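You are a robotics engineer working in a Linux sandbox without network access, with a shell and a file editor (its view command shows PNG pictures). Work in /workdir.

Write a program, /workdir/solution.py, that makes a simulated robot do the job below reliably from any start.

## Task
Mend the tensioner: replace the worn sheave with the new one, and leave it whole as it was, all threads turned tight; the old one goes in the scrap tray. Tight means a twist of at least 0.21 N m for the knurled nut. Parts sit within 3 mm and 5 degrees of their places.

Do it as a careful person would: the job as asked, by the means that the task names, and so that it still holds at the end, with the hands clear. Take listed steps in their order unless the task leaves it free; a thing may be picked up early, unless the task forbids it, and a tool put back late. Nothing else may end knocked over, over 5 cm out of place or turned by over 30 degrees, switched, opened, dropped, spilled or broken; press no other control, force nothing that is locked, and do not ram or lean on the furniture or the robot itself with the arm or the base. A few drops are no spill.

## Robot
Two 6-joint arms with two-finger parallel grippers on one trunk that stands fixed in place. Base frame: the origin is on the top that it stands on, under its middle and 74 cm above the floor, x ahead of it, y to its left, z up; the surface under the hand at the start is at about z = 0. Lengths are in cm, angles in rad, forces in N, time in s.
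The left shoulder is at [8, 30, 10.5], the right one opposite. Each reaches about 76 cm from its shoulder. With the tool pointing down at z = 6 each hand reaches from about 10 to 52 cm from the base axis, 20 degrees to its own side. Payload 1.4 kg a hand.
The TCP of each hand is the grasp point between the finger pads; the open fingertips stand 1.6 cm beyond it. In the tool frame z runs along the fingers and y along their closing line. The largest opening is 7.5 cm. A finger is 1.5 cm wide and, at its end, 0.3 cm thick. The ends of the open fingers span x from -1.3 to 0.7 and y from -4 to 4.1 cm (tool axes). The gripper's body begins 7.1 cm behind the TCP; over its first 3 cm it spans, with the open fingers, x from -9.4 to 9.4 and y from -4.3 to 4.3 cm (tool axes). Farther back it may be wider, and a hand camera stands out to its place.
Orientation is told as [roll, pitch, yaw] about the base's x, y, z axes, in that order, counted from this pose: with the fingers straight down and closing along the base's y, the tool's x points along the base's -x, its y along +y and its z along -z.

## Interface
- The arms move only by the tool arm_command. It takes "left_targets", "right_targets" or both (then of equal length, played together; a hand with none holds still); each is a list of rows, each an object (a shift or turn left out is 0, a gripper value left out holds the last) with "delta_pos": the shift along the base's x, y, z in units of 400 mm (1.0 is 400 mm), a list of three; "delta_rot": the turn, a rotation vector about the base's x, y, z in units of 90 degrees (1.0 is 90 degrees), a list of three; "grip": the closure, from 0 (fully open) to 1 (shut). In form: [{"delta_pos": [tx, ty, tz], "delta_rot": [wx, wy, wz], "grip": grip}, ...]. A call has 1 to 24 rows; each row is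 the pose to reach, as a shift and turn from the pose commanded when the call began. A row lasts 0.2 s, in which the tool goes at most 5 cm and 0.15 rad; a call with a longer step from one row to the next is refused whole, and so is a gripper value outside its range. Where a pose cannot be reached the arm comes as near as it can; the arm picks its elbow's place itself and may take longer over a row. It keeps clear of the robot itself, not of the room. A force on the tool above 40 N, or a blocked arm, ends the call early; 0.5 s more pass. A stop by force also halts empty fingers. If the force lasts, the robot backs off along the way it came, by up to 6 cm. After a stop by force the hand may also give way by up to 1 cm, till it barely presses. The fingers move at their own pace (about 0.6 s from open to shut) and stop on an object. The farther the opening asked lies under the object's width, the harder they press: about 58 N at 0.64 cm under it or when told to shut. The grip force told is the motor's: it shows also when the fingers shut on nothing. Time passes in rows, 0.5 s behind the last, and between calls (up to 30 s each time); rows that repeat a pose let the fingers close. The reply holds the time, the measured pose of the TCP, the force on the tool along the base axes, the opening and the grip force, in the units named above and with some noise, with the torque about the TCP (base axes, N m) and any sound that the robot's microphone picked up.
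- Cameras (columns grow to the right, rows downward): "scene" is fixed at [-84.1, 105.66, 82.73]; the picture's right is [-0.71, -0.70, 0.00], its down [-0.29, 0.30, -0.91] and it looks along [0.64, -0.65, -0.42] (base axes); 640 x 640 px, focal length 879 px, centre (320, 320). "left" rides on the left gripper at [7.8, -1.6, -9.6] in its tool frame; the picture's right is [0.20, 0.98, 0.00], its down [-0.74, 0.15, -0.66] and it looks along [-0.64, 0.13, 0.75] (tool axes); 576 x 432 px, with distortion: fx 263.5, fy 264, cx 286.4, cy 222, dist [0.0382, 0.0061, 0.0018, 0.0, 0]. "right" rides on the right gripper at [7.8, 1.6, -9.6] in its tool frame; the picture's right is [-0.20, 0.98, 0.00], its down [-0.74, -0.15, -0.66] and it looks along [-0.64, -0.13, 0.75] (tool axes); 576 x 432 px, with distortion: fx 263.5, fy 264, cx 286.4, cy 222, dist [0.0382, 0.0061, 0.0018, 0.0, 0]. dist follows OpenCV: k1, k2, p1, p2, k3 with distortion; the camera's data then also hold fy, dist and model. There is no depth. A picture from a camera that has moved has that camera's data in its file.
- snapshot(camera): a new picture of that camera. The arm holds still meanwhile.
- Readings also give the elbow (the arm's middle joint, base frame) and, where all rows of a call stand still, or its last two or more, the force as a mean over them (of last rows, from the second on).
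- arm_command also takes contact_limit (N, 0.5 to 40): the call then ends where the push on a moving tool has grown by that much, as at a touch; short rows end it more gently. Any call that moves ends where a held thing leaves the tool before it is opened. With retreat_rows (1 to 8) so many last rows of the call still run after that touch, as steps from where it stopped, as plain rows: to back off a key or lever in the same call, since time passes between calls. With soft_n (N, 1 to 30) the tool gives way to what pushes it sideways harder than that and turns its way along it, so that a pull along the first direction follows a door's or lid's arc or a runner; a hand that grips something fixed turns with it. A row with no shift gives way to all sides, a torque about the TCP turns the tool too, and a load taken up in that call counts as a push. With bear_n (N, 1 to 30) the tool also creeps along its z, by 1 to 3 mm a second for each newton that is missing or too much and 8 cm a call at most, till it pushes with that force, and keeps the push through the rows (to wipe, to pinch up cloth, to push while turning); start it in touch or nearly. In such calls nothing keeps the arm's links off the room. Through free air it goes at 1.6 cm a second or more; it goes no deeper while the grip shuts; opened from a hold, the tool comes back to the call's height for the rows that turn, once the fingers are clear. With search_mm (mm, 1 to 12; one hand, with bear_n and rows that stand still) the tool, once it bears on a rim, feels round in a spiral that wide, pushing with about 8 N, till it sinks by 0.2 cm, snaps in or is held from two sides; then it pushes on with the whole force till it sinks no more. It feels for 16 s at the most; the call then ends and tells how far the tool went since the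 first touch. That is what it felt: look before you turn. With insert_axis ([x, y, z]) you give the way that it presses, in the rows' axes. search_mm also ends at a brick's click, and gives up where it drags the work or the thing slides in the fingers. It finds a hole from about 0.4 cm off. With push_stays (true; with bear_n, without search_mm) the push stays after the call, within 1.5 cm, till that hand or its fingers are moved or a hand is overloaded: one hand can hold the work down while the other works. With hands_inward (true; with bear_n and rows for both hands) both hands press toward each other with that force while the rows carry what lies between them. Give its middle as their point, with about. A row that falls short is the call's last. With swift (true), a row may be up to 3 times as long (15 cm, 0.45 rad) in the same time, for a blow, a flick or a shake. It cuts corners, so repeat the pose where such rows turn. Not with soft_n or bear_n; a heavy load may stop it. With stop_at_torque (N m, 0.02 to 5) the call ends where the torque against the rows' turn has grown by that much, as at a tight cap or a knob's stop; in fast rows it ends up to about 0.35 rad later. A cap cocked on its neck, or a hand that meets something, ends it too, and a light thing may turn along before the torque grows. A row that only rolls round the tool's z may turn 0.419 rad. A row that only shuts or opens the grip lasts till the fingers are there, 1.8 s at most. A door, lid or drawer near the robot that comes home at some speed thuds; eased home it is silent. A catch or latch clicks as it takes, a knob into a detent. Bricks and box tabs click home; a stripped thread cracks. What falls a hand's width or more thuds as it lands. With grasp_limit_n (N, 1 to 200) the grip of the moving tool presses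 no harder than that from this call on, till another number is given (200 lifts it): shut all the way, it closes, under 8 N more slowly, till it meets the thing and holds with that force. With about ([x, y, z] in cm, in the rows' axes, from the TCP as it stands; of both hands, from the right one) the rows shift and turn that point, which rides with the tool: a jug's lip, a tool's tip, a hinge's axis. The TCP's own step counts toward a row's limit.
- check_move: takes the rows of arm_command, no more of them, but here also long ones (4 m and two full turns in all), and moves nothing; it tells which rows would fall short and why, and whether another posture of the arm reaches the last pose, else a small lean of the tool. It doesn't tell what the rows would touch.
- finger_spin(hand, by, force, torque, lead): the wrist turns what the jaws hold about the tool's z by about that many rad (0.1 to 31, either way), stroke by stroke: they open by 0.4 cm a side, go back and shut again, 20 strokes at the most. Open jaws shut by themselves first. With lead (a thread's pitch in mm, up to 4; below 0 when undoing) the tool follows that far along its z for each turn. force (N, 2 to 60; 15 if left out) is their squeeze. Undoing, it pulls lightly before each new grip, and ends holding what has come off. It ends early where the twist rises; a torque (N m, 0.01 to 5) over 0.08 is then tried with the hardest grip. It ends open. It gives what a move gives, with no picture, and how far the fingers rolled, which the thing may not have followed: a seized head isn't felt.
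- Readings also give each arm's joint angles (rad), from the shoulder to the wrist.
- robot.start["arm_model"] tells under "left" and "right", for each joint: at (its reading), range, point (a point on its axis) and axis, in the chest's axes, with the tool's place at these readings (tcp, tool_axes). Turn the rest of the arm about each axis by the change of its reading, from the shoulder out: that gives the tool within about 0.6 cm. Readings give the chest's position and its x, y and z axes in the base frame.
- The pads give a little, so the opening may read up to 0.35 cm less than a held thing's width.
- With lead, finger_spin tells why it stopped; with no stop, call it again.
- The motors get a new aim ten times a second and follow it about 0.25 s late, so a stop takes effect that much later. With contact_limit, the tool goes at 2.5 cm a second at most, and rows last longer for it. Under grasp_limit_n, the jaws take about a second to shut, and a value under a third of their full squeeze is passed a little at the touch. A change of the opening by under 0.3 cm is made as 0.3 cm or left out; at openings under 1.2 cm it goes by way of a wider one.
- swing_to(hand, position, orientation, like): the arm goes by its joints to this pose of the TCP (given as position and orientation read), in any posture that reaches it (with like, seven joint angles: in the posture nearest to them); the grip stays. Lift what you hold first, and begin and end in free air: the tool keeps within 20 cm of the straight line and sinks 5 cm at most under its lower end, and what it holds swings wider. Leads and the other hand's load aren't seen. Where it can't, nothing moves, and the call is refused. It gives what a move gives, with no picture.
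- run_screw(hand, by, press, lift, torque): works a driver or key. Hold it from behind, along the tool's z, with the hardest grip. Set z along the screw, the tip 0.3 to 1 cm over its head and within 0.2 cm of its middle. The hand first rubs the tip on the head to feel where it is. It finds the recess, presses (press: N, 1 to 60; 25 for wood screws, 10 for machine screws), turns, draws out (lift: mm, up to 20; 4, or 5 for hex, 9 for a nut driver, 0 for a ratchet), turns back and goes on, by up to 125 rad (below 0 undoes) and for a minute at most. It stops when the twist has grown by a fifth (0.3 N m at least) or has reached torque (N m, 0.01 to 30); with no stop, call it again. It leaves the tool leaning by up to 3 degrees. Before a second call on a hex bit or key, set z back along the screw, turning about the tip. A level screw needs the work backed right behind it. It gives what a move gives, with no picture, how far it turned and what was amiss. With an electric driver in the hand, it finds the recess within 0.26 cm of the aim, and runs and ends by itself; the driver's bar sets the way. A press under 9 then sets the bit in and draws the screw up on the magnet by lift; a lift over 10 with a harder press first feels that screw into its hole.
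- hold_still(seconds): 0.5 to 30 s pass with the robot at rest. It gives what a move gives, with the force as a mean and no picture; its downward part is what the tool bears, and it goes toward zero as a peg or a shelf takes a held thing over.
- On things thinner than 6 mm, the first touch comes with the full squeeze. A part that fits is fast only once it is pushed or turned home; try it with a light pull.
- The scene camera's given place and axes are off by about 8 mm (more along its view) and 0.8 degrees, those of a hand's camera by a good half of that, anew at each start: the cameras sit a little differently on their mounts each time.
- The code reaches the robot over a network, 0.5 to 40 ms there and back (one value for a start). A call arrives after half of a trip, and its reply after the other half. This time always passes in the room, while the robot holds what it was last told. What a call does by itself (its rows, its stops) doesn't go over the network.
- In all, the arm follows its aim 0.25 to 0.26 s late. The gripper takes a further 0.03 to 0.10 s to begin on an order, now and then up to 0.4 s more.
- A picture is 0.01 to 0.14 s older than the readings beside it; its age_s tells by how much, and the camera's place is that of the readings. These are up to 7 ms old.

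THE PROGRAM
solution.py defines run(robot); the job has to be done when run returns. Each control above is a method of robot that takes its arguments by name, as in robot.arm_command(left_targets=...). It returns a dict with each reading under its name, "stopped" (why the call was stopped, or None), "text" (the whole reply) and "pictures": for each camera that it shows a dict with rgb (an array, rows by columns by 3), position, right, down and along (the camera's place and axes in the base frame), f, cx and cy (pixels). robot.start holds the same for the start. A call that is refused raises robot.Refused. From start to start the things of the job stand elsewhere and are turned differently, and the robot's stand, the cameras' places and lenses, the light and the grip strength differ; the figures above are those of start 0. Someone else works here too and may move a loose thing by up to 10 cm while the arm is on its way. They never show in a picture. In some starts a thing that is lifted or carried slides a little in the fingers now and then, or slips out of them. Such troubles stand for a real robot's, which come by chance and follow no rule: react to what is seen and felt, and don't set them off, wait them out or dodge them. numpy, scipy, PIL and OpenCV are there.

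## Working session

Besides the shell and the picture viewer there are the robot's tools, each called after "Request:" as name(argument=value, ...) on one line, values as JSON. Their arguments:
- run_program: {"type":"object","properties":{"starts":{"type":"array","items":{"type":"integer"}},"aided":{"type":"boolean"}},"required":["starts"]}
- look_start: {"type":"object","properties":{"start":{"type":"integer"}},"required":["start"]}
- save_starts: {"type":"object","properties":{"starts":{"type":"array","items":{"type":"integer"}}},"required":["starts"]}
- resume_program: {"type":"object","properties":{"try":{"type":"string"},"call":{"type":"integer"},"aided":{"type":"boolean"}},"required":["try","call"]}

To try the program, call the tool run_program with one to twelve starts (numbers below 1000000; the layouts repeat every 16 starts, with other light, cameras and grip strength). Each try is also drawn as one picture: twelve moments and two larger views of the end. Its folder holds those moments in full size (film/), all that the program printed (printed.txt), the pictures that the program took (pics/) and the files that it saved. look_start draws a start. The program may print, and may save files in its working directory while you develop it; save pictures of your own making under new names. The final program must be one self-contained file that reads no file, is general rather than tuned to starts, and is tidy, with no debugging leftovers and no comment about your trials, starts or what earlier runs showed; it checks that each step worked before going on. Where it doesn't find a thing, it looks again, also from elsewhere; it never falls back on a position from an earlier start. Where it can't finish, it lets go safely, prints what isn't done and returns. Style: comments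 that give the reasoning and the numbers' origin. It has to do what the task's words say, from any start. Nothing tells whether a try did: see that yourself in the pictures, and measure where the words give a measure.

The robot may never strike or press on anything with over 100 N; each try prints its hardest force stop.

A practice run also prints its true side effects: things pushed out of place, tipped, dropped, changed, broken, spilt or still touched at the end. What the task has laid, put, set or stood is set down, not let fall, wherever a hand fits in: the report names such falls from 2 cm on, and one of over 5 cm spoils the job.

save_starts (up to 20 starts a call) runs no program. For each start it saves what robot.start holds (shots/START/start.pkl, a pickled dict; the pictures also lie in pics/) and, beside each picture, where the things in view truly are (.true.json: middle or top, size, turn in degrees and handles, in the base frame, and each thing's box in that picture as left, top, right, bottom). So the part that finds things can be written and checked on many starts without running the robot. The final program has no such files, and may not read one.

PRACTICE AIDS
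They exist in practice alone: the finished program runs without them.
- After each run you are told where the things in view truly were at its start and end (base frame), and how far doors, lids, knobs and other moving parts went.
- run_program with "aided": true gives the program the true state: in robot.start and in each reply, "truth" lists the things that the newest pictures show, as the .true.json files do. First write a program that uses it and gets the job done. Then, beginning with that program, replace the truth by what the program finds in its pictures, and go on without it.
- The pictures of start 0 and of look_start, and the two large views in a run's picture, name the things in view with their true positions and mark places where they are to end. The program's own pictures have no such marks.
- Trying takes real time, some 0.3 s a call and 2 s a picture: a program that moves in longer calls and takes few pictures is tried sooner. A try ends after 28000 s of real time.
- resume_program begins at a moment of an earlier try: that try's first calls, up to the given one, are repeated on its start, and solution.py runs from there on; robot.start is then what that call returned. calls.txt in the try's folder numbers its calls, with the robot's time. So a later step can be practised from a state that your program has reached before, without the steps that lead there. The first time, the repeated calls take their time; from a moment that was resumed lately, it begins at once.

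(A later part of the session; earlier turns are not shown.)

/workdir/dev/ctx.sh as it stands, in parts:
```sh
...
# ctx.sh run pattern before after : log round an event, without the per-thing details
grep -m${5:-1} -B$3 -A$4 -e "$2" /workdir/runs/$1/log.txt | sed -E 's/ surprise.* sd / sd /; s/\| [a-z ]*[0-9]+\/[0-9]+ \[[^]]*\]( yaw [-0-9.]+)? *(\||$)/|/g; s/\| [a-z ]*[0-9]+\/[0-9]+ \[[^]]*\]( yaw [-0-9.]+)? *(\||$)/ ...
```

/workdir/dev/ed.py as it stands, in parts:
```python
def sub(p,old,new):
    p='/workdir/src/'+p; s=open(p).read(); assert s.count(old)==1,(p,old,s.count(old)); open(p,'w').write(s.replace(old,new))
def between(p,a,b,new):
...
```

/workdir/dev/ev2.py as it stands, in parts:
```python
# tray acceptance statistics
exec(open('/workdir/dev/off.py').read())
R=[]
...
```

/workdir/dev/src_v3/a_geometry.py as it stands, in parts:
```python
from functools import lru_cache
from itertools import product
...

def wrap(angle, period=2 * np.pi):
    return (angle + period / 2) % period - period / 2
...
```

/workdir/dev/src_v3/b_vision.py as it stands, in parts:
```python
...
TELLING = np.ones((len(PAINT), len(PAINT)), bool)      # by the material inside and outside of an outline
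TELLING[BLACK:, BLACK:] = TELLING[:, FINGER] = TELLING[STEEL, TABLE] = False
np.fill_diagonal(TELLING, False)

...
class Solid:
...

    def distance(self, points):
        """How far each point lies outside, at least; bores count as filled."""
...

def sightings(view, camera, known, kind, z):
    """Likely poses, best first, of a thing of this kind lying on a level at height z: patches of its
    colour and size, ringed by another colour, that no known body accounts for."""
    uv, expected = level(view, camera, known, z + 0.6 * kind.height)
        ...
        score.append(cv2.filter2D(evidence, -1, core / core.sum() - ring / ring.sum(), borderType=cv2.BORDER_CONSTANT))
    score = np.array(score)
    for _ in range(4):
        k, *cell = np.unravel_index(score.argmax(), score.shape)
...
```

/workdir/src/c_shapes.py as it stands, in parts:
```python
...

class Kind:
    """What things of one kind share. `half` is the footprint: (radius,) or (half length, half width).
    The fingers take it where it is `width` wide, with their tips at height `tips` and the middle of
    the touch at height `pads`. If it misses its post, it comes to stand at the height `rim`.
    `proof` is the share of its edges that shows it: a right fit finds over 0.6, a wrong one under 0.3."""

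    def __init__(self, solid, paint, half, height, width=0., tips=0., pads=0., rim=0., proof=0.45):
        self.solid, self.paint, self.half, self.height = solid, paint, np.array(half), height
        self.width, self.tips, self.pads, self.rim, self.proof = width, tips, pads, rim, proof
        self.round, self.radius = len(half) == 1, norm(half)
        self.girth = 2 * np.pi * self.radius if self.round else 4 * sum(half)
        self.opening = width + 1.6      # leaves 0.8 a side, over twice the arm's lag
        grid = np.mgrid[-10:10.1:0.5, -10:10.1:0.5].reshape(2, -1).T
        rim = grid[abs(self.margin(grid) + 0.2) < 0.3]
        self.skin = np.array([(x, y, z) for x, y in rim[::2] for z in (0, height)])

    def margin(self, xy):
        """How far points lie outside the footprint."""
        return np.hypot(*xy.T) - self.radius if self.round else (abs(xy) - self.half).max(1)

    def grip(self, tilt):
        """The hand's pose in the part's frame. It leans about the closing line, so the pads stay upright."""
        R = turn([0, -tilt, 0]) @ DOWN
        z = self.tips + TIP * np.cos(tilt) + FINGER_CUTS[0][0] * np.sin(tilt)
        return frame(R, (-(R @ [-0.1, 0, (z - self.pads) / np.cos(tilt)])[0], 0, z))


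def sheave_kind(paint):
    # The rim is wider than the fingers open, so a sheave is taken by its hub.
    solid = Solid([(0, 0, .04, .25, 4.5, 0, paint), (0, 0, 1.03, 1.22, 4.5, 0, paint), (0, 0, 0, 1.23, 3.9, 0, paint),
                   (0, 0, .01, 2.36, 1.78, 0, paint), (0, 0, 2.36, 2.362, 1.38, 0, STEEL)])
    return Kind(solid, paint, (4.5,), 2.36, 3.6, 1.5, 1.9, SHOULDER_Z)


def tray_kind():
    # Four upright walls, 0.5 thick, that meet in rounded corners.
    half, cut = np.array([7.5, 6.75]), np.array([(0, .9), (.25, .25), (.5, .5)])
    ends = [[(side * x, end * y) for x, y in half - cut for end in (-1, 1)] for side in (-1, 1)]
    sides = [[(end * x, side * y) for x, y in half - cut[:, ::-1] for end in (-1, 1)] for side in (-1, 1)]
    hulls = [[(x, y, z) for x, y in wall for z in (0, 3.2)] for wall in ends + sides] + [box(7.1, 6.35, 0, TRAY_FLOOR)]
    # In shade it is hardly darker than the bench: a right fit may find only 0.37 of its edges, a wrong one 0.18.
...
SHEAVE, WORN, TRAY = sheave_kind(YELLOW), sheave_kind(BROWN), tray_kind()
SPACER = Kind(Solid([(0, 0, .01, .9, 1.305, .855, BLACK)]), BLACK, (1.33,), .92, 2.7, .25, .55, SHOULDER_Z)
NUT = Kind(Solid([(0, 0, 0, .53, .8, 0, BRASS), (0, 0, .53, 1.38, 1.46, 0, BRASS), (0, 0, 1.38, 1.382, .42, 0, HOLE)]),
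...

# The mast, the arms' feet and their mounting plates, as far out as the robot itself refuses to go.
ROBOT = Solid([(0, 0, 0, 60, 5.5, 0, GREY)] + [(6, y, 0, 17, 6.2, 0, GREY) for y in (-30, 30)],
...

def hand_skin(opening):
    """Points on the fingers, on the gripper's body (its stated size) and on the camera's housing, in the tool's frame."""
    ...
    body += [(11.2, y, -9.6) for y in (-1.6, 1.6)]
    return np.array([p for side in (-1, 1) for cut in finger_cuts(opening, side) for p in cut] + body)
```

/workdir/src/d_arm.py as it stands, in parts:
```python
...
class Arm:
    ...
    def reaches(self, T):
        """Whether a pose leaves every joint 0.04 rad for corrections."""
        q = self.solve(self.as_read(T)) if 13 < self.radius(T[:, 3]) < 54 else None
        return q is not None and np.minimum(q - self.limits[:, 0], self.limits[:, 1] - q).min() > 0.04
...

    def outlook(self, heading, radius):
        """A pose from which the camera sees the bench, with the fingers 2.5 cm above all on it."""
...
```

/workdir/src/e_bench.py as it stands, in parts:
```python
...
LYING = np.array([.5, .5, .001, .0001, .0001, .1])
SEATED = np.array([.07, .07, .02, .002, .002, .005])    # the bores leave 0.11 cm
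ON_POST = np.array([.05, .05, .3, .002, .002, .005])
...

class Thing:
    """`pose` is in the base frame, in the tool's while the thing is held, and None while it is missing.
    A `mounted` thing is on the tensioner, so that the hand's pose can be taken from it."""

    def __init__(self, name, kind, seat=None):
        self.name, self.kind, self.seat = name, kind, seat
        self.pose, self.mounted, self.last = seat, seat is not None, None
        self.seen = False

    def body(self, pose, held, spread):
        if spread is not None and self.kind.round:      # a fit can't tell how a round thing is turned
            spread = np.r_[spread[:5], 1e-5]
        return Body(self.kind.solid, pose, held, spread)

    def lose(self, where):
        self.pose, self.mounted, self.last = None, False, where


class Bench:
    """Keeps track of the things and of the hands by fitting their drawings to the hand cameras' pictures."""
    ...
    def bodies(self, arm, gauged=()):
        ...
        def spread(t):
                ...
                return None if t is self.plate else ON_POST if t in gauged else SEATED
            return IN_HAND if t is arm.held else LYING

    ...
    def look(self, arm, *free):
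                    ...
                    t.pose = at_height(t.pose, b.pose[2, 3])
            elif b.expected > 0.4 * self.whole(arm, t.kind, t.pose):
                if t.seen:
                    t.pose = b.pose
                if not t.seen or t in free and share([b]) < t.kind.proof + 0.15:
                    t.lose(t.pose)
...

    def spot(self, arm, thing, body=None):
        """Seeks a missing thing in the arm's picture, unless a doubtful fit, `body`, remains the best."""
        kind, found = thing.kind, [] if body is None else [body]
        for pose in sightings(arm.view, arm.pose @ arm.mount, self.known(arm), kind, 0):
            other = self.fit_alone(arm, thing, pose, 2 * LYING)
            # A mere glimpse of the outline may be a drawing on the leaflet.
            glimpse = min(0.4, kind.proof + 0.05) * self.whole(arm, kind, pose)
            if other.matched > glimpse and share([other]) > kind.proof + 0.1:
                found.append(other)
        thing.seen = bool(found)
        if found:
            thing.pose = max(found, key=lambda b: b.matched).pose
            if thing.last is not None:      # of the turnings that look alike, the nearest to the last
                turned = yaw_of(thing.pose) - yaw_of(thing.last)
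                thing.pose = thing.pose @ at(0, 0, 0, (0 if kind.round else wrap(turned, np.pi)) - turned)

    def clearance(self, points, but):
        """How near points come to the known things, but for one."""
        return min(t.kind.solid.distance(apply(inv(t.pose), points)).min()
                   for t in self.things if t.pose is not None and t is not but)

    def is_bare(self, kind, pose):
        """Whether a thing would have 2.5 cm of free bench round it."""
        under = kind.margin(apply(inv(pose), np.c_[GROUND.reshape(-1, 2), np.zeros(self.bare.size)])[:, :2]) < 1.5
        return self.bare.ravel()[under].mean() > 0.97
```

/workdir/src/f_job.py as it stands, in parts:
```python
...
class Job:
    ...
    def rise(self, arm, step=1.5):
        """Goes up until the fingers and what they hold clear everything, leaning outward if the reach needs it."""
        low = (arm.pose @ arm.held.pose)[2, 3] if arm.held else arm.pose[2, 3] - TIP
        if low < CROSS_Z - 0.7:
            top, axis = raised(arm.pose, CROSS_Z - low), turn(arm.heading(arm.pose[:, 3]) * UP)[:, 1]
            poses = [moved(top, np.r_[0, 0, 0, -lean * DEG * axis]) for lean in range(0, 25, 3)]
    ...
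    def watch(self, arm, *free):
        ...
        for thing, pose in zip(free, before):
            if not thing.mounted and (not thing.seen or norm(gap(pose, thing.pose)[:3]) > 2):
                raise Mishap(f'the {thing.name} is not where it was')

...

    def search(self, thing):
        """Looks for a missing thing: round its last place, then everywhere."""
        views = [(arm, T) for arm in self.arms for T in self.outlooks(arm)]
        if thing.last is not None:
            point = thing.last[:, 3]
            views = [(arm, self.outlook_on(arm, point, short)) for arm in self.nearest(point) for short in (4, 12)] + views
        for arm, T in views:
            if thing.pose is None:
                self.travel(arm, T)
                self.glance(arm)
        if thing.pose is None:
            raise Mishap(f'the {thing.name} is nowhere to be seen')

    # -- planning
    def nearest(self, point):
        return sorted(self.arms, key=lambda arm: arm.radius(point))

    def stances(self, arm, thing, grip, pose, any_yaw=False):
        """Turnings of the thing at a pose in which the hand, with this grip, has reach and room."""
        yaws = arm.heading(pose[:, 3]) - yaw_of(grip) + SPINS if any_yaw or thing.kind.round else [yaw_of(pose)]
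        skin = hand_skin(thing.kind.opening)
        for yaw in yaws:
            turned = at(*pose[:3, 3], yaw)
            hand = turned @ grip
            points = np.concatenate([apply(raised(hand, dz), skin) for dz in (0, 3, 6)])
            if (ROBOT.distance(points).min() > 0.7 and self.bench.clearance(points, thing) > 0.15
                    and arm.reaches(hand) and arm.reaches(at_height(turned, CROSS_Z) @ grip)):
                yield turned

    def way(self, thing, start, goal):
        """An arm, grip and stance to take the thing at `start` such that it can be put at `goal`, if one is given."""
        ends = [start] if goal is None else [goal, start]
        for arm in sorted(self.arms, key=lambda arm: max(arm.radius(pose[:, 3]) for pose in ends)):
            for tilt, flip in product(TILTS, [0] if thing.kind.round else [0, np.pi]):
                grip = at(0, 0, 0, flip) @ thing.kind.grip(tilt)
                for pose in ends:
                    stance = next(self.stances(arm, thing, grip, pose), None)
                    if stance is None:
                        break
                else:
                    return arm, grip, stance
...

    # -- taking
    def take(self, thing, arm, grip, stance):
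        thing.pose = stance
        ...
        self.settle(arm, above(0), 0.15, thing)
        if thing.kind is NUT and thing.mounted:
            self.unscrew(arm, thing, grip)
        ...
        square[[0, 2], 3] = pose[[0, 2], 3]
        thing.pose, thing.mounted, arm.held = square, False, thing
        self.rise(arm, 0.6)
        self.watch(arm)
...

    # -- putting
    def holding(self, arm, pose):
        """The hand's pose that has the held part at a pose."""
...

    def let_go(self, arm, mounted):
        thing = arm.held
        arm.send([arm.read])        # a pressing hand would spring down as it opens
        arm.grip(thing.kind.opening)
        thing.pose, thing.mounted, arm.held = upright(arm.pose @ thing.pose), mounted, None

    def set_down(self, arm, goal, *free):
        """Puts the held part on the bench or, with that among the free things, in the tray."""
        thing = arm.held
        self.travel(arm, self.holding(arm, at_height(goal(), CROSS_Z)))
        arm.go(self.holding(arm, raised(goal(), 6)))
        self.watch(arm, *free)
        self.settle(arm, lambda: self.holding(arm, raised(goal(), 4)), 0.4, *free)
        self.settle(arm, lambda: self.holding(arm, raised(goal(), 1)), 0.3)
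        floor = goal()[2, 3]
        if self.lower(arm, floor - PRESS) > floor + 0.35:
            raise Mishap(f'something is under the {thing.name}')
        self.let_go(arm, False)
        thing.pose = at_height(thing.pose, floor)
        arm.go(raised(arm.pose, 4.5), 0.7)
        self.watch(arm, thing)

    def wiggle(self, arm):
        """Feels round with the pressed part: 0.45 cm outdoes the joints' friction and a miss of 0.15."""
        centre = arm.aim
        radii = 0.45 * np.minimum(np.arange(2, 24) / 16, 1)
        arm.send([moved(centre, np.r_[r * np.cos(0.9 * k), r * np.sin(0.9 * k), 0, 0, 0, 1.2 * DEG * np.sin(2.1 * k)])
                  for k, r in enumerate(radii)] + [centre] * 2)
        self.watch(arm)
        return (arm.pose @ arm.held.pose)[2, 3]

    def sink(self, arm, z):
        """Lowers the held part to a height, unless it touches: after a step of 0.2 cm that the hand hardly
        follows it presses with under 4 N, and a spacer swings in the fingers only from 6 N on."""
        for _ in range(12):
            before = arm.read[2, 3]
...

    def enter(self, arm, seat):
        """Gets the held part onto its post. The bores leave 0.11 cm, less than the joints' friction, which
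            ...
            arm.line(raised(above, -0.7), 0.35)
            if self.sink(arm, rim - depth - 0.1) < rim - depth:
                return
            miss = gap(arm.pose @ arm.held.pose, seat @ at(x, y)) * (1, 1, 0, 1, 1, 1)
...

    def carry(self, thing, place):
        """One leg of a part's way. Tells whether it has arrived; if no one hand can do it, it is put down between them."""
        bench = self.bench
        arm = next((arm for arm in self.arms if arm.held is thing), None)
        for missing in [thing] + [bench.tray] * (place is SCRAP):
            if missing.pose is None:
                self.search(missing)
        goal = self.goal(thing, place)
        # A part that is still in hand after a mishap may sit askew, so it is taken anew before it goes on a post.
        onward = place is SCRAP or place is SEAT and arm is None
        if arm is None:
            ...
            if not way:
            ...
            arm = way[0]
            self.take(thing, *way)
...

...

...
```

View /workdir/pics/m.png

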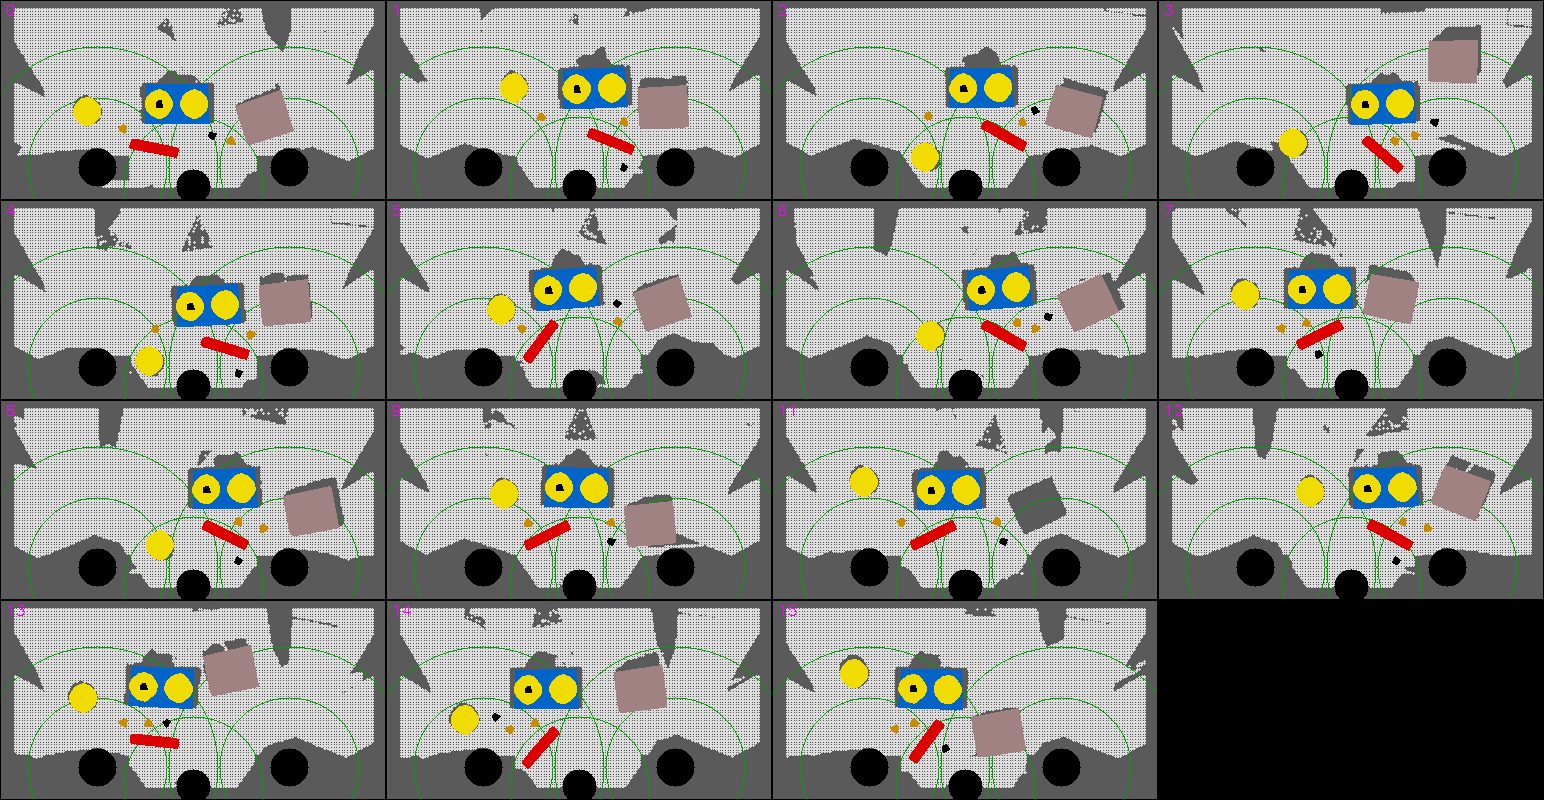

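View /workdir/start0/pics/000_scene.png

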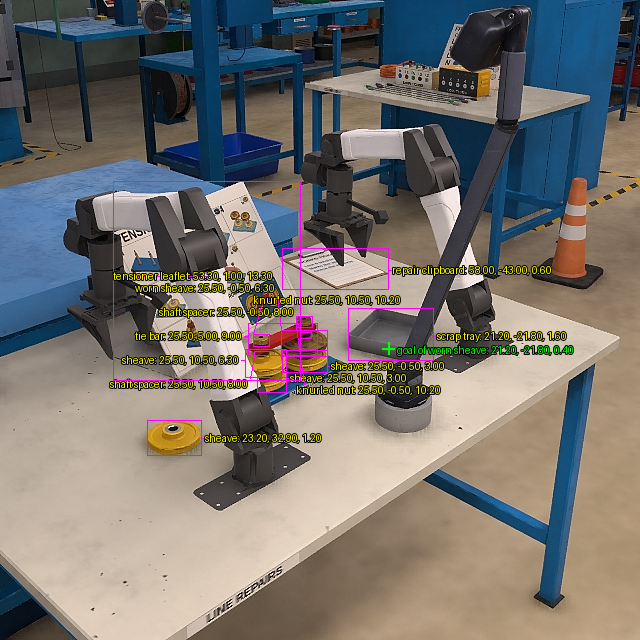

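```bash
cd /workdir; python - <<'EOF'
import json,glob,numpy as np
np.set_printoptions(suppress=True,precision=1,linewidth=200)
for n in range(16):
    T={}
    for f in glob.glob(f'shots/{n}/**/*.true.json',recursive=True):
        d=json.load(open(f)); d=d if isinstance(d,list) else d.get('things',d)
        for t in d: T[t['name']]=t
    l=T.get('tensioner leaflet'); b=T['tie bar']; c=T.get('repair clipboard'); tr=T.get('scrap tray')
    if n==0: print(l,c)
    if l: print(n,np.array(l['centre'])-b['centre'],l['yaw'],l.get('tilt'),'| tray',np.array(tr['centre'])-b['centre'] if tr else None,'| bar',b['centre'])
EOF
```

```text
{'name': 'tensioner leaflet', 'centre': [53.3, 1.0, 13.3], 'size': [42.0, 19.3, 26.5], 'yaw': -78.0, 'tilt': 0, 'foot_top_z': [0.0, 26.5], 'box': [-30, 84, 207, 462]} {'name': 'repair clipboard', 'centre': [58.0, -43.0, 0.6], 'size': [16.0, 23.0, 1.2], 'yaw': -99.0, 'tilt': 0, 'foot_top_z': [0.0, 1.2]}
0 [27.8 -4.   4.3] -78.0 0 | tray [ -4.3 -26.8  -7.4] | bar [25.5, 5.0, 9.0]
1 [25.9 -1.4  4.3] -74.0 0 | tray [ -6.6 -20.7  -7.4] | bar [30.5, -5.0, 9.0]
2 [32.8 12.9  4.3] -90.0 0 | tray [ -8.  -28.6  -7.4] | bar [30.5, -5.0, 9.0]
3 [34.1  2.7  4.3] -90.0 0 | tray [ 12.4 -22.   -7.4] | bar [25.5, -10.0, 9.0]
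4 [23.6 13.7  4.3] -86.0 0 | tray [ -0.4 -23.5  -7.4] | bar [25.5, -5.0, 9.0]
5 [23.9 -2.3  4.3] -108.0 0 | tray [ -7.3 -28.8  -7.4] | bar [30.5, 5.0, 9.0]
6 [22.3  1.   4.3] -86.0 0 | tray [ -6.7 -26.6  -7.4] | bar [30.5, -10.0, 9.0]
7 [23.1 11.3  4.3] -100.0 0 | tray [ -2.9 -21.7  -7.4] | bar [30.5, 10.0, 9.0]
8 [29.5 -4.9  4.3] -102.0 0 | tray [ -7.7 -26.3  -7.4] | bar [30.5, -10.0, 9.0]
9 [21.8  9.9  4.3] -89.0 0 | tray [-10.4 -23.   -7.4] | bar [30.5, 0.0, 9.0]
10 [25.8 -9.9  4.3] -74.0 0 | tray [ -2.4 -22.9  -7.4] | bar [30.5, 0.0, 9.0]
11 [22.  -6.4  4.3] -107.0 0 | tray [ -5.6 -26.8  -7.4] | bar [30.5, 5.0, 9.0]
12 [22.4  8.9  4.3] -83.0 0 | tray [ -2.6 -23.2  -7.4] | bar [30.5, -10.0, 9.0]
13 [29.3 -1.9  4.3] -85.0 0 | tray [  6.1 -21.   -7.4] | bar [30.5, 10.0, 9.0]
14 [25.5 10.1  4.3] -83.0 0 | tray [ -0.1 -28.9  -7.4] | bar [30.5, 10.0, 9.0]
15 [30.2 -5.   4.3] -94.0 0 | tray [-13.1 -21.1  -7.4] | bar [30.5, 10.0, 9.0]
```

```bash
cd /workdir; cp -r src dev/src_v4; cat > /tmp/e2.py <<'EOF'
exec(open('/workdir/dev/ed.py').read())
# ---- geometry
sub(A,'''def wrap(angle''','''def tilt_of(pose):
    return np.arccos(np.clip(pose[2, 2], -1, 1))


def facing(pose, yaw):
    """The pose turned about its own z until its y is as near as it gets to that of a yaw."""
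    z = pose[:3, 2]
    x = np.cross([-np.sin(yaw), np.cos(yaw), 0], z)
    return frame(np.c_[x / norm(x), np.cross(z, x) / norm(x), z], pose[:3, 3])


def wrap(angle''')
# ---- vision
sub(B,'''TELLING[BLACK:, BLACK:] = TELLING[:, FINGER] = TELLING[STEEL, TABLE] = False
''','''TELLING[BLACK:, BLACK:] = TELLING[:, FINGER] = TELLING[STEEL, TABLE] = TELLING[TABLE] = False
TELLING[BLACK, GREY] = True
''')
sub(B,'''    def distance(self, points):''','''    @cached_property
    def skin(self):
        """Points all along its rims and ridges, at most 1 cm apart."""
        ring = np.array([(np.cos(a), np.sin(a)) for a in np.arange(0, 360, 12) * DEG])
        points = [(*((x, y) + r * c), z) for x, y, z0, z1, r, _, _ in self.cylinders for z in (z0, z1) for c in ring]
        points += [p for _, ridges, _ in self.hulls for a, b in ridges for p in np.linspace(a, b, int(norm(b - a)) + 2)]
        return np.unique(np.round(points, 2), axis=0)

    def distance(self, points):''')
sub(A,'import lru_cache','import cached_property, lru_cache')
sub(B,'''def sightings(view, camera, known, kind, z):
    """Likely poses, best first, of a thing of this kind lying on a level at height z: patches of its
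    colour and size, ringed by another colour, that no known body accounts for."""''','''def sightings(view, camera, known, kind, z, within=True):
    """Likely poses, best first, of a thing of this kind lying on a level at height z, in the cells `within`:
    patches of its colour and size, ringed by another colour, that no known body accounts for."""''')
sub(B,"    score = np.array(score)\n","    score = np.array(score) * within\n")
# ---- shapes
between(C,'class Kind:','def tray_kind','''class Kind:
    """What things of one kind share. `half` is the footprint: (radius,) or (half length, half width).
    The fingers take it where it is `width` wide, with their tips at height `tips` and the middle of
    the touch at height `pads`. If it misses its post, it comes to stand at the height `rim`.
    `proof` is the share of its edges that shows it: a right fit finds over 0.6, a wrong one under 0.3."""

    def __init__(self, solid, paint, half, height, width=0., tips=0., pads=0., rim=0., proof=0.45, two_faced=False):
        self.solid, self.paint, self.half, self.height = solid, paint, np.array(half), height
        self.width, self.tips, self.pads, self.rim, self.proof = width, tips, pads, rim, proof
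        self.round, self.radius = len(half) == 1, norm(half)
        self.girth = 2 * np.pi * self.radius if self.round else 4 * sum(half)
        self.opening = width + 1.6      # leaves 0.8 a side, over twice the arm's lag
        # The turns that leave it as it looks, and a spread of those that a fall may have given it.
        self.twins = [at(0, 0, 0, yaw * DEG) @ self.tipped(0, over)
                      for yaw in range(0, 360, 2 if self.round else 180) for over in [0, 180][:1 + two_faced]]
        tumbles = [(0, 0), (0, 180)][:2 - two_faced] + [(axis, 25) for axis in (0, 90, 180, 270)]
        tumbles += [(axis, 90) for axis in range(0, 180 if two_faced else 360, 45)] if self.round else [(0, 60), (0, -60)]
        self.tumbles = [self.tipped(*tumble) for tumble in tumbles]

    def tipped(self, axis, angle):
        """A turn about a level axis through its middle; both in degrees."""
        middle = at(0, 0, self.height / 2)
        return middle @ frame(turn(angle * DEG * turn(axis * DEG * UP)[:, 0])) @ inv(middle)

    def margin(self, xy):
        """How far points lie outside the footprint."""
        return np.hypot(*xy.T) - self.radius if self.round else (abs(xy) - self.half).max(1)

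    def grip(self, lean, quarters=0):
        """The hand's pose in the frame of a part that lies so many quarter turns about its y from upright.
        The hand leans about the same line, the closing line, so the pads stay flat on the part."""
        # The tips' lowest corner goes well below the middle of a part on its rim, and else stays off the bench.
        depth = (self.pads - self.tips, 0.9, self.height - self.pads - 0.15)[abs(quarters)]
        # Leaning inward, the pad's lowest corner is its far one, so the touch moves there.
        tip = np.array([min(0, 1.1 * lean) - 0.05, 0, TIP])
        R = turn([0, -lean, 0]) @ DOWN
        z = TIP * np.cos(lean) + FINGER_CUTS[0][0] * abs(np.sin(lean)) - depth
        return frame(turn([0, quarters * 90 * DEG, 0]), self.pads * UP) @ frame(R, (-(R @ tip)[0], 0, z))


def sheave_kind(paint):
    # The rim is wider than the fingers open, so a sheave is taken by its hub.
    solid = Solid([(0, 0, .04, .25, 4.5, 0, paint), (0, 0, 1.03, 1.22, 4.5, 0, paint), (0, 0, 0, 1.23, 3.9, 0, paint),
                   (0, 0, .01, 2.36, 1.78, 0, paint)] + [(0, 0, z, z + .002, 1.38, 0, STEEL) for z in (-.002, 2.36)])
    return Kind(solid, paint, (4.5,), 2.36, 3.6, 1.5, 1.9, SHOULDER_Z)


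''')
between(C,'SPACER = Kind','# The mast','''SPACER = Kind(Solid([(0, 0, .01, .9, 1.305, .855, BLACK)]), BLACK, (1.33,), .92, 2.7, .25, .5, SHOULDER_Z, two_faced=True)
NUT = Kind(Solid([(0, 0, 0, .53, .8, 0, BRASS), (0, 0, .53, 1.38, 1.46, 0, BRASS)]
                 + [(0, 0, z, z + .002, .42, 0, HOLE) for z in (-.002, 1.38)]), BRASS, (1.46,), 1.38, 2.85, .42, .95, STUD_TOP)
BAR = Kind(Solid([], [(box(7.49, 1.49, 0, .97), RED)]), RED, (7.49, 1.49), .97, 3., .2, .55, STUD_TOP, two_faced=True)
# The plate has four bolts, two posts and, toward the robot, a label as pale as the bench.
PLATE = Kind(Solid(
    [(a * 4.9, b * 10.4, 1.2, top, r, 0, STEEL) for a in (-1, 1) for b in (-1, 1) for top, r in ((1.3, .65), (1.58, .46))]
    + [(0, b * POST_Y, 1.2, top, r, 0, STEEL) for b in (-1, 1) for top, r in ((SHOULDER_Z - .1, .75), (STUD_TOP - .06, .4))],
    [(box(5.98, 11.48, .15, 1.) + box(5.78, 11.28, 0, 1.2), BLUE), (box(.1, 4.1, -.05, .9, x=-5.92), TABLE)]),
    BLUE, (6, 11.5), 1.2)
LEVELS = (0, 1.5, 3.5, 6.4, 9)          # heights at which a fallen part may come to lie, at most 1.5 cm off

''')
between(C,'def hand_skin','XXXX' if 0 else '    return np.array([p for side','''@lru_cache(16)
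def hand_skin(opening):
    """Points on the fingers, the gripper's body (its stated size), the camera and the wrist, in the tool's frame."""
    fingers = [np.linspace(a, b, 4).reshape(-1, 3) for side in (-1, 1) for cuts in [finger_cuts(opening, side)]
               for a, b in zip(cuts, cuts[1:])]
    body = [(x, y, -7.1) for x in np.linspace(-9.4, 9.4, 9) for y in np.linspace(-4.3, 4.3, 5)]
    camera = [(11.2, y, -9.6) for y in (-1.6, 1.6)]
    return np.concatenate(fingers + [body, camera, box(5, 5, -17, -13)])
@@@''')
s=open('/workdir/src/'+C).read(); i=s.index('@@@'); open('/workdir/src/'+C,'w').write(s[:i])
# ---- arm
sub(D,"if 13 < self.radius(T[:, 3]) < 54","if 7 < self.radius(T[:, 3]) < 55")
sub(D,'''    def outlook(self''','''    def lowest(self, T):
        """The height of the lowest point of the hand and of what it holds, at a pose."""
        points = [hand_skin(0)] + ([apply(self.held.pose, self.held.kind.solid.skin)] if self.held else [])
        return apply(T, np.concatenate(points))[:, 2].min()

    def over(self, T, z):
        """A pose moved up or down until that lowest point is at a height."""
        return raised(T, z - self.lowest(T))

    def outlook(self''')
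# ---- bench
sub(E,'''SEATED = np''','''TUMBLED = np.array([.5, .5, .5, .15, .15, .15])
SEATED = np''')
between(E,'class Thing:','    def body','''class Thing:
    """`pose` is in the base frame, in the tool's while the thing is held, and None while it is missing.
    A `mounted` thing is on the tensioner, so that the hand's pose can be taken from it. A `fallen` one
    may lie any way up, and on top of other things."""

    def __init__(self, name, kind, seat=None):
        self.name, self.kind, self.seat = name, kind, seat
        self.pose, self.mounted, self.last = seat, seat is not None, None
        self.seen = self.fallen = False

    @property
    def loose(self):
        return TUMBLED if self.fallen else LYING

    @property
    def skin(self):
        return apply(self.pose, self.kind.solid.skin)

''')
sub(E,'''    def lose(self, where):
        self.pose, self.mounted, self.last = None, False, where
''','''    def lose(self, where, fallen=False):
        self.pose, self.mounted, self.last, self.fallen = None, False, where, self.fallen or fallen
''')
sub(E,"return IN_HAND if t is arm.held else LYING","return IN_HAND if t is arm.held else t.loose")
sub(E,"elif b.expected > 0.4 * self.whole(arm, t.kind, t.pose):","elif b.expected > max(15, 0.4 * self.whole(arm, t.kind, t.pose)):       # else it is hidden or far")
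sub(E,"t in free and share([b]) < t.kind.proof + 0.15:","t in free and (t.fallen or share([b]) < t.kind.proof + 0.15):")
between(E,'    def spot(self','    def clearance','''    def spot(self, arm, thing, body=None):
        """Seeks a missing thing in the arm's picture, unless a doubtful fit, `body`, remains the best."""
        kind, found = thing.kind, [] if body is None else [body]
        last = np.eye(4) if thing.last is None else thing.last
        # It may have been moved by 10 cm, or have bounced; the leaflet's drawings of it lie farther off.
        within = thing.last is None or np.linalg.norm(GROUND - last[:2, 3], axis=-1) < 14
        for z in LEVELS if thing.fallen else [0]:
            for place in sightings(arm.view, arm.pose @ arm.mount, self.known(arm), kind, z, within):
                for tumble in kind.tumbles if thing.fallen else [np.eye(4)]:
                    other = self.fit_alone(arm, thing, place @ tumble, 2 * thing.loose)
                    # A mere glimpse of the outline may be such a drawing, too.
                    glimpse = min(0.4, kind.proof + 0.05) * self.whole(arm, kind, other.pose)
                    if other.matched > glimpse and share([other]) > kind.proof + 0.1 and self.rests(thing, other.pose):
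                        found.append(other)
        thing.seen = bool(found)
        if found:
            best = max(found, key=lambda b: b.matched - (b.expected - b.matched) / 2).pose
            thing.pose = max((best @ twin for twin in kind.twins), key=lambda T: np.sum(T[:3, :3] * last[:3, :3]))

    def rests(self, thing, pose):
        """Whether a thing at this pose would lie on something, as nearly as one picture tells its distance."""
        skin = apply(pose, thing.kind.solid.skin)
        return not thing.fallen or abs(min(skin[:, 2].min(), self.clearance(skin, thing))) < 0.8

''')
sub(E,'''        """Whether a thing would have 2.5 cm of free bench round it."""''','''        """Whether a thing would have 1.5 cm of free bench round it."""''')
# ---- job
between(F,'TILTS =','SPINS','''# The hand leans outward by one of the first three, and so reaches 40, 45 or 49 cm at that height. The others
# serve in tight places. Beyond -40 degrees the gripper's body would meet the bench, and beyond 42 the camera.
LEANS = np.array([8, 14, 20, 0, -10, -20, -30, -40, 28]) * DEG
STEEPEST = (-40 * DEG, 42 * DEG)
''')
sub(F,'''        low = (arm.pose @ arm.held.pose)[2, 3] if arm.held else arm.pose[2, 3] - TIP
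        if low < CROSS_Z - 0.7:
            top, axis = raised(arm.pose, CROSS_Z - low), turn''','''        if arm.lowest(arm.pose) < CROSS_Z - 0.7:
            top, axis = arm.over(arm.pose, CROSS_Z), turn''')
sub(F,'''            if not thing.mounted and (not thing.seen or norm(gap(pose, thing.pose)[:3]) > 2):
''','''            if not thing.mounted and (not thing.seen or norm(gap(pose, thing.pose) * np.repeat([1, 4], 3)) > 2):
''')
between(F,'    def search(self','    # -- taking','''    def search(self, thing):
        """Looks for a missing thing: round its last place, then everywhere."""
        if thing.last is not None:
            point = thing.last[:, 3]
            for arm, short in product(self.nearest(point), (8, 16, 0)):
                if thing.pose is None:
                    self.peer(arm, self.outlook_on(arm, point, short), thing)
        for arm in self.arms:
            for T in self.outlooks(arm):
                if thing.pose is None:
                    thing.last = None
                    self.peer(arm, T, thing)
        if thing.pose is None:
            thing.fallen = thing.kind is not TRAY
            raise Mishap(f'the {thing.name} is nowhere to be seen')

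    def peer(self, arm, T, thing):
        """Looks for the thing from a pose. A drawing on the leaflet would seem to move when the camera does."""
        self.travel(arm, T, None if arm.held else 7.5)
        self.glance(arm)
        if thing.pose is not None:
            first = thing.pose
            arm.cross(arm.outlook(arm.heading(T[:, 3]), arm.radius(T[:, 3]) + (5 if arm.radius(T[:, 3]) < 22 else -5)))
            self.bench.look(arm, thing)
            if thing.pose is not None and norm(gap(first, thing.pose)[:3]) > 2.5:
                thing.lose(first)

    # -- planning
    def nearest(self, *points):
        return sorted(self.arms, key=lambda arm: max(map(arm.radius, points)))

    def has_room(self, arm, thing, hand, opening):
        """Whether the hand can come straight down to a pose, clear of all but the thing."""
        points = np.concatenate([apply(raised(hand, dz), hand_skin(opening)) for dz in (0, 2, 5)])
        # The leaflet, too pale to be made out, begins 12 cm behind the tensioner's middle and leans back.
        leaflet = max(self.bench.plate.pose[0, 3] + 12, hand[0, 3] + 6) + points[:, 2] / 2
        return ((points[:, 0] < leaflet).all() and ROBOT.distance(points).min() > 0.5
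                and self.bench.clearance(points, thing) > 0.15
                and arm.reaches(hand) and arm.reaches(raised(hand, CROSS_Z - min(CROSS_Z, hand[2, 3] - TIP))))

    def stances(self, arm, thing, grip, pose, any_yaw=False):
        """Turnings of the thing, put at a pose, in which the hand has room with this grip."""
        yaws = arm.heading(pose[:, 3]) - yaw_of(grip) + SPINS if any_yaw or thing.kind.round else [yaw_of(pose)]
        for yaw in yaws:
            turned = at(*pose[:3, 3], yaw) @ at(0, 0, 0, -yaw_of(pose)) @ frame(pose[:3, :3])
            if self.has_room(arm, thing, turned @ grip, thing.kind.opening):
                yield turned

    def holds(self, arm, kind, pose, plain):
        """Stances and grips for a part at a pose, the best first: all, or only the `plain` ones."""
        turned = [facing(pose, arm.heading(pose[:, 3]) + spin) for spin in SPINS] if kind.round else [pose]
        # The bar can be taken from either side and, at a pinch, off its middle.
        shifts = [[np.eye(4)]] if kind.round else [[at(x, 0, 0, yaw) for yaw in (0, np.pi)] for x in (0, 3, -3)]
        for sides, rank in product(shifts[:1] if plain else shifts, range(3 if plain else len(LEANS))):
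            for stance, side in product(turned, sides):
                # A part that is not upright is taken leaning so that the hand can turn it up as far as may be.
                roll = np.arctan2(stance[2, 0], stance[2, 2])
                quarters = int(round(wrap(roll + 45 * DEG) / (90 * DEG) - 0.5))
                leans = sorted(LEANS, key=lambda lean: abs(lean - quarters * 30 * DEG)) if quarters else LEANS
                if abs(stance[2, 1]) < 0.6:     # else one finger would have to get under it
                    yield stance, side @ kind.grip(leans[rank], quarters)

    def way(self, thing, start, goal):
        """An arm, grip and stance to take the thing at `start` such that it can be put at `goal`, if one is given."""
        kind = thing.kind
        floor = apply(start, kind.solid.skin)[:, 2].min()
        for arm in self.nearest(start[:, 3], (start if goal is None else goal)[:, 3]):
            for stance, grip in self.holds(arm, kind, start, goal is not None):
                points = apply(grip, hand_skin(kind.opening))
                if (kind.solid.distance(points).min() > 0.1 and apply(stance, points)[:, 2].min() > floor + 0.1
                        and self.has_room(arm, thing, stance @ grip, kind.opening)
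                        and (goal is None or next(self.stances(arm, thing, grip, goal), None) is not None)):
                    return arm, grip, stance
        return None

    def parking(self, arm, thing, grip, goal):
        """A free place on the bench from which the held thing can go on to `goal`; as nearly upright as the hand gets it."""
        bench, kind = self.bench, thing.kind
        lean = np.arctan2(*(grip[:3, 2] @ np.array([grip[:3, 1] @ turn(90 * DEG * UP), -UP]).T))
        excess = lean - np.clip(lean, *STEEPEST)
        attitude = frame(turn(excess * grip[:3, 1]))
        # Near its seat, but such that a push of 10 cm leaves it in reach and clear of the robot and the leaflet.
        spots = GROUND[::4, ::4][bench.bare[::4, ::4]]
        radius, mast, seat = (np.linalg.norm(spots - point, axis=1) for point in (arm.foot, 0, thing.seat[:2, 3]))
        cramped = np.maximum([21 - radius, radius - 36, 20 - mast, spots[:, 0] - thing.seat[0, 3]], 0).sum(0)
        for x, y in spots[np.argsort(seat + 5 * cramped)]:
            if bench.clearance(np.array([(x, y, 0.6)]), thing) < kind.half.min() + 3.5:
                continue
            for pose in self.stances(arm, thing, grip, at(x, y) @ attitude, any_yaw=True):
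                skin = apply(pose, kind.solid.skin)
                if (bench.clearance(skin, thing) > 3.5 and ROBOT.distance(skin).min() > 1.5
                        and bench.is_bare(kind, upright(pose)) and self.way(thing, upright(pose), goal)):
                    return pose
                if kind.round:
                    break
        raise Mishap(f'there is no room for the {thing.name}')

''')
EOF
python /tmp/e2.py && sh dev/mk.sh && echo ok
```

```text
ok
```

```bash
cd /workdir; cat > /tmp/e3.py <<'EOF'
exec(open('/workdir/dev/ed.py').read())
between(F,'    def has_room','    def holds','''    def has_room(self, arm, thing, stance, grip, opening):
        """Whether the hand can come straight down to its grip on the thing, and go up again, clear of all else."""
        hand = stance @ grip
        points = np.concatenate([apply(raised(hand, dz), hand_skin(opening)) for dz in (0, 2, 5)])
        # The leaflet, too pale to be made out, begins 12 cm behind the tensioner's middle and leans back.
        leaflet = max(self.bench.plate.pose[0, 3] + 12, hand[0, 3] + 6) + points[:, 2] / 2
        return ((points[:, 0] < leaflet).all() and ROBOT.distance(points).min() > 0.5
                and self.bench.clearance(points, thing) > 0.15
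                and arm.reaches(hand) and arm.reaches(raised(hand, CROSS_Z - thing.kind.bottom(stance))))

    def stances(self, arm, thing, grip, pose, any_yaw=False):
        """Turnings of the thing, put at a pose, in which the hand has room with this grip."""
        straight = arm.heading(pose[:, 3]) - yaw_of(pose @ grip)
        for yaw in straight + SPINS if any_yaw or thing.kind.round else [0]:
            turned = moved(pose, np.r_[0, 0, 0, yaw * UP])
            if self.has_room(arm, thing, turned, grip, thing.kind.opening):
                yield turned

''')
sub(F,"quarters = int(round(wrap(roll + 45 * DEG) / (90 * DEG) - 0.5))","quarters = int(wrap(roll + 45 * DEG) // (90 * DEG))")
sub(F,'''        floor = apply(start, kind.solid.skin)[:, 2].min()
        for arm''','''        floor = kind.bottom(start)
        for arm''')
sub(F,"self.has_room(arm, thing, stance @ grip, kind.opening)\n","self.has_room(arm, thing, stance, grip, kind.opening)\n")
sub(F,'''        lean = np.arctan2(*(grip[:3, 2] @ np.array([grip[:3, 1] @ turn(90 * DEG * UP), -UP]).T))
        excess = lean - np.clip(lean, *STEEPEST)
        attitude = frame(turn(excess * grip[:3, 1]))
''','''        closing, fingers = grip[:3, 1], grip[:3, 2]
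        lean = np.arctan2(fingers @ np.cross(closing, UP), -fingers[2])
        attitude = frame(turn((lean - np.clip(lean, *STEEPEST)) * closing))
        attitude[2, 3] = -kind.bottom(attitude)
''')
sub(F,"self.way(thing, upright(pose), goal)","self.way(thing, at(x, y, 0, yaw_of(pose)), goal)")
sub(C,'''    def margin(self''','''    def bottom(self, pose):
        return apply(pose, self.solid.skin)[:, 2].min()

    def margin(self''')
sub(E,'''    @property
    def skin(self):
        return apply(self.pose, self.kind.solid.skin)

''','')
between(F,'    def take(self','        if thing.kind is NUT and thing.mounted','''    def approach(self, arm, thing, grip, opening):
        """Brings the hand to 2.2 cm above a pose in the thing's frame."""
        self.travel(arm, arm.over(thing.pose @ grip, CROSS_Z), opening)
        if arm.lowest(thing.pose @ grip) + 6 < CROSS_Z:
            arm.go(raised(thing.pose @ grip, 6))
        self.watch(arm, thing)
        self.settle(arm, lambda: raised(thing.pose @ grip, 2.2), 0.25, thing)

    def take(self, thing, arm, grip, stance):
        thing.pose = stance
        self.approach(arm, thing, grip, thing.kind.opening)
        self.settle(arm, lambda: thing.pose @ grip, 0.15, thing)
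''')
sub(F,'''        thing.pose, thing.mounted, arm.held = square, False, thing
''','''        thing.pose, thing.mounted, thing.fallen, arm.held = square, False, False, thing
''')
sub(F,'''    # -- putting
''','''    def drag(self, thing):
        """Draws a part that no grip fits toward the open, with the shut fingertips pressed on its top.
        One that stands on edge is tipped over onto its underside that way."""
        bench, kind = self.bench, thing.kind
        skin = apply(thing.pose, kind.solid.skin)
        middle = apply(thing.pose, kind.height / 2 * UP)
        top = at(*middle[:2], skin[np.linalg.norm(skin - middle, axis=1) < kind.half.min() + 0.8, 2].max())
        ways = [4 * turn(yaw * DEG * UP)[:, 0] for yaw in range(0, 360, 30)]
        if abs(thing.pose[2, 2]) < 0.5:
            ways = [way for way in ways if way @ thing.pose[:3, 2] < -3 or not kind.round and way @ thing.pose[:3, 2] > 3]

        def room(way):
            path = np.concatenate([skin + s * way + 0.3 * UP for s in (0.25, 0.5, 0.75, 1)])
            return sum(min(bench.clearance(points, thing), ROBOT.distance(points).min()) for points in np.split(path, 4))

        for way, arm, lean, spin in product(sorted(ways, key=room)[::-1], self.nearest(middle), LEANS, SPINS):
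            hand = arm.over(top @ at(0, 0, 0, arm.heading(middle) + spin) @ kind.grip(lean), top[2, 3])
            grip = inv(thing.pose) @ hand
            if all(self.has_room(arm, thing, at(*s * way) @ thing.pose, grip, 0) for s in (0, 1)):
                break
        else:
            raise Mishap(f'no hand can get at the {thing.name}')
        self.approach(arm, thing, grip, 0)
        arm.go(raised(thing.pose @ grip, 0.3), 0.5)
        self.sink(arm, top[2, 3] - 0.8, top[2, 3] + 0.3)
        arm.line(raised(arm.aim, -PRESS))
        thing.lose(at(*way) @ thing.pose, fallen=True)
        arm.line(at(*way) @ arm.aim, 0.4)

    # -- putting
''')
between(F,'    def let_go','    def wiggle','''    def let_go(self, arm, mounted):
        thing = arm.held
        arm.send([arm.read])        # a pressing hand would spring down as it opens
        arm.grip(thing.kind.opening)
        thing.pose, thing.mounted, arm.held = arm.pose @ thing.pose, mounted, None

    def set_down(self, arm, goal, floor, *free):
        """Puts the held part on the bench or, with that among the free things, in the tray."""
        thing = arm.held

        def above(dz):
            return lambda: arm.over(self.holding(arm, goal()), floor + dz)

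        self.travel(arm, above(CROSS_Z - floor)())
        arm.go(above(6)())
        self.watch(arm, *free)
        self.settle(arm, above(4), 0.4, *free)
        if not free and self.bench.clearance(apply(goal(), thing.kind.solid.skin), thing) < 1.5:
            raise Mishap(f'the place for the {thing.name} is no longer free')
        self.settle(arm, above(1.2), 0.3)
        arm.line(raised(arm.aim, -0.7), 0.35)
        self.sink(arm, floor - 0.8, floor + 0.8)
        DBG.note('touch at', arm.lowest(arm.pose) - floor, arm.pose[:2, 3])
        if arm.lowest(arm.pose) > floor + 0.6:
            raise Mishap(f'something is under the {thing.name}')
        self.let_go(arm, False)
        if tilt_of(goal()) < 5 * DEG:
            thing.pose = at_height(upright(thing.pose), floor)
            arm.go(raised(arm.pose, 4.5), 0.7)
            self.watch(arm, thing)
        else:
            thing.lose(thing.pose, fallen=True)
            self.rise(arm, 0.7)

''')
between(F,'    def sink','    def enter','''    def sink(self, arm, z, top):
        """Lowers the hand or its part to a height, unless it touches below `top`: after a step of 0.2 cm that the
        hand hardly follows it presses with under 4 N, and a spacer swings in the fingers only from 6 N on."""
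        for _ in range(12):
            before = arm.read[2, 3]
            if arm.lowest(arm.pose) < z:
                break
            arm.send([raised(arm.aim, -0.2)])
            if before - arm.read[2, 3] < 0.07 and arm.lowest(arm.pose) < top:
                break

''')
sub(F,'''            if self.sink(arm, rim - depth - 0.1) < rim - depth:
''','''            self.sink(arm, rim - depth - 0.1, rim + 0.3)
            self.watch(arm)
            if (arm.pose @ arm.held.pose)[2, 3] < rim - depth:
''')
between(F,'    def carry','    def mend','''    def carry(self, thing, place):
        """One leg of a part's way. Tells whether it has arrived; if no one hand can do it, it is put down between them."""
        bench = self.bench
        arm = next((arm for arm in self.arms if arm.held is thing), None)
        for missing in [thing] + [bench.tray] * (place is SCRAP):
            if missing.pose is None:
                self.search(missing)
        goal = self.goal(thing, place)
        # A part that has fallen, or is still in hand after a mishap, may sit askew, so it is put down and taken anew.
        onward = place is not PARK and not thing.fallen and (arm is None or place is SCRAP)
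        if arm is None:
            way = onward and self.way(thing, thing.pose, goal)
            if not way:
                onward, way = False, self.way(thing, thing.pose, None)
            if not way:
                self.drag(thing)
                return False
            arm = way[0]
            self.take(thing, *way)
        grip = inv(thing.pose)
        stance = next(self.stances(arm, thing, grip, goal), None) if onward else None
        if stance is None:
            spot = self.parking(arm, thing, grip, goal)
            self.set_down(arm, lambda: spot, 0)
            return place is PARK and not thing.fallen
        if place is SEAT:
            self.mount(arm, stance)
        else:
            self.set_down(arm, lambda: at(*bench.tray.pose[:2, 3], TRAY_FLOOR, yaw_of(stance)), TRAY_FLOOR, bench.tray)
        return True

    def bring(self, thing, place):
        for _ in range(12):
            try:
                if self.carry(thing, place):
                    return
            except Mishap as mishap:
                print(f'Trying again: {mishap}.')
                self.recover()
        raise Mishap(f'the {thing.name} could not be put {place}')

    def recover(self):
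        for arm in self.arms:
            if arm.held and arm.opening < arm.held.kind.width - 0.8:
                arm.held.lose(upright(arm.pose @ arm.held.pose), fallen=True)
                arm.held = None

''')
EOF
python /tmp/e3.py && sh dev/mk.sh && echo ok
cat > /tmp/t4.py <<'EOF'
exec(open('/workdir/dev/off.py').read())
# plan the parking offline on every layout
class R: start=pickle.load(open('/workdir/shots/0/start.pkl','rb'))
seen={}
for run in sorted(glob.glob('/workdir/runs/03[124]_*')):
    n=int(run.split('start')[1])%16
    cks=sorted(glob.glob(run+'/ck_*.pkl'),key=lambda f:int(f.split('_')[-1][:-4]))
    if cks: seen[n]=cks[0]
S=3.2; tiles=[]
for n in sorted(seen):
    job,steps=DBG.resume(R,seen[n][len('/workdir/runs/'):]); b=job.bench; t0=time.time(); msg=[]
    for t,p in steps:
        if p is not PARK: break
        arm,grip,st=job.way(t,t.pose,None)
        spot=job.parking(arm,t,grip,t.seat); t.pose=spot; t.mounted=False
        msg.append(f'{arm.name[0]}{np.degrees(np.arccos(-grip[2,2])):.0f} r{arm.radius(spot[:,3]):.0f} s{np.degrees(arm.spin(spot@grip)):.0f}')
    print(n,msg,round(time.time()-t0,1))
    im=np.full((int(62*S),int(120*S),3),90,np.uint8)
    P=lambda x,y:(int((60-y)*S),int((58-x)*S))
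    for x,y in GROUND[b.bare]: cv2.circle(im,P(x,y),1,(220,220,220),-1)
    for y in (-30,30): cv2.circle(im,P(6,y),int(6.2*S),(0,0,0),-1)
    cv2.circle(im,P(0,0),int(5.5*S),(0,0,0),-1)
    for t in b.things:
        if t.pose is None: continue
        pts=np.array([P(*p[:2]) for p in apply(t.pose,t.kind.solid.skin)])
        cv2.fillConvexPoly(im,cv2.convexHull(pts),{PLATE:(200,100,0),BAR:(0,0,220),TRAY:(130,130,160),SPACER:(0,0,0),NUT:(0,140,200)}.get(t.kind,(0,220,240)))
    cv2.putText(im,str(n),(4,14),0,.5,(255,0,255),1); tiles.append(cv2.copyMakeBorder(im,1,1,1,1,0))
while len(tiles)%4: tiles.append(0*tiles[0])
cv2.imwrite('/workdir/pics/m.png',np.vstack([np.hstack(tiles[i:i+4]) for i in range(0,len(tiles),4)]))
EOF
python /tmp/t4.py
```

```text
ok
0 ['r8 r22 s0', 'l8 r22 s0', 'l8 r20 s-30', 'r8 r21 s0'] 0.2
1 ['r8 r23 s0', 'l8 r27 s0', 'r8 r36 s30', 'r8 r26 s0'] 0.2
2 ['r8 r23 s0', 'l8 r30 s0', 'r8 r38 s0', 'r8 r25 s0'] 0.4
3 ['r8 r20 s0', 'r8 r22 s0', 'r8 r21 s-30', 'r8 r21 s0'] 0.2
4 ['r8 r22 s0', 'l8 r25 s0', 'r8 r23 s61', 'r8 r28 s0'] 0.2
5 ['r8 r31 s0', 'l8 r23 s0', 'l8 r24 s-30', 'r8 r24 s0'] 0.1
6 ['r8 r22 s0', 'r8 r29 s0', 'r8 r22 s0', 'r8 r18 s30'] 0.3
7 ['l8 r23 s0', 'l8 r23 s0', 'l8 r21 s0', 'l8 r30 s0'] 0.2
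8 ['r8 r22 s0', 'r8 r29 s0', 'r8 r34 s0', 'r8 r17 s61'] 0.6
9 ['r8 r25 s0', 'l8 r28 s0', 'l8 r21 s-61', 'r8 r30 s0'] 0.2
10 ['r8 r23 s0', 'l8 r24 s0', 'r8 r36 s30', 'r8 r25 s0'] 0.1
11 ['r8 r23 s0', 'l8 r25 s0', 'l8 r23 s-30', 'r8 r33 s0'] 0.1
12 ['r8 r21 s0', 'r8 r27 s0', 'r8 r23 s30', 'r8 r34 s0'] 0.5
13 ['l8 r23 s0', 'l8 r29 s0', 'l8 r28 s-30', 'l8 r36 s0'] 0.2
14 ['l8 r23 s0', 'l8 r24 s0', 'l8 r27 s-60', 'l8 r30 s0'] 0.3
15 ['l8 r23 s0', 'l8 r22 s0', 'l8 r22 s30', 'l8 r28 s0'] 0.1
```

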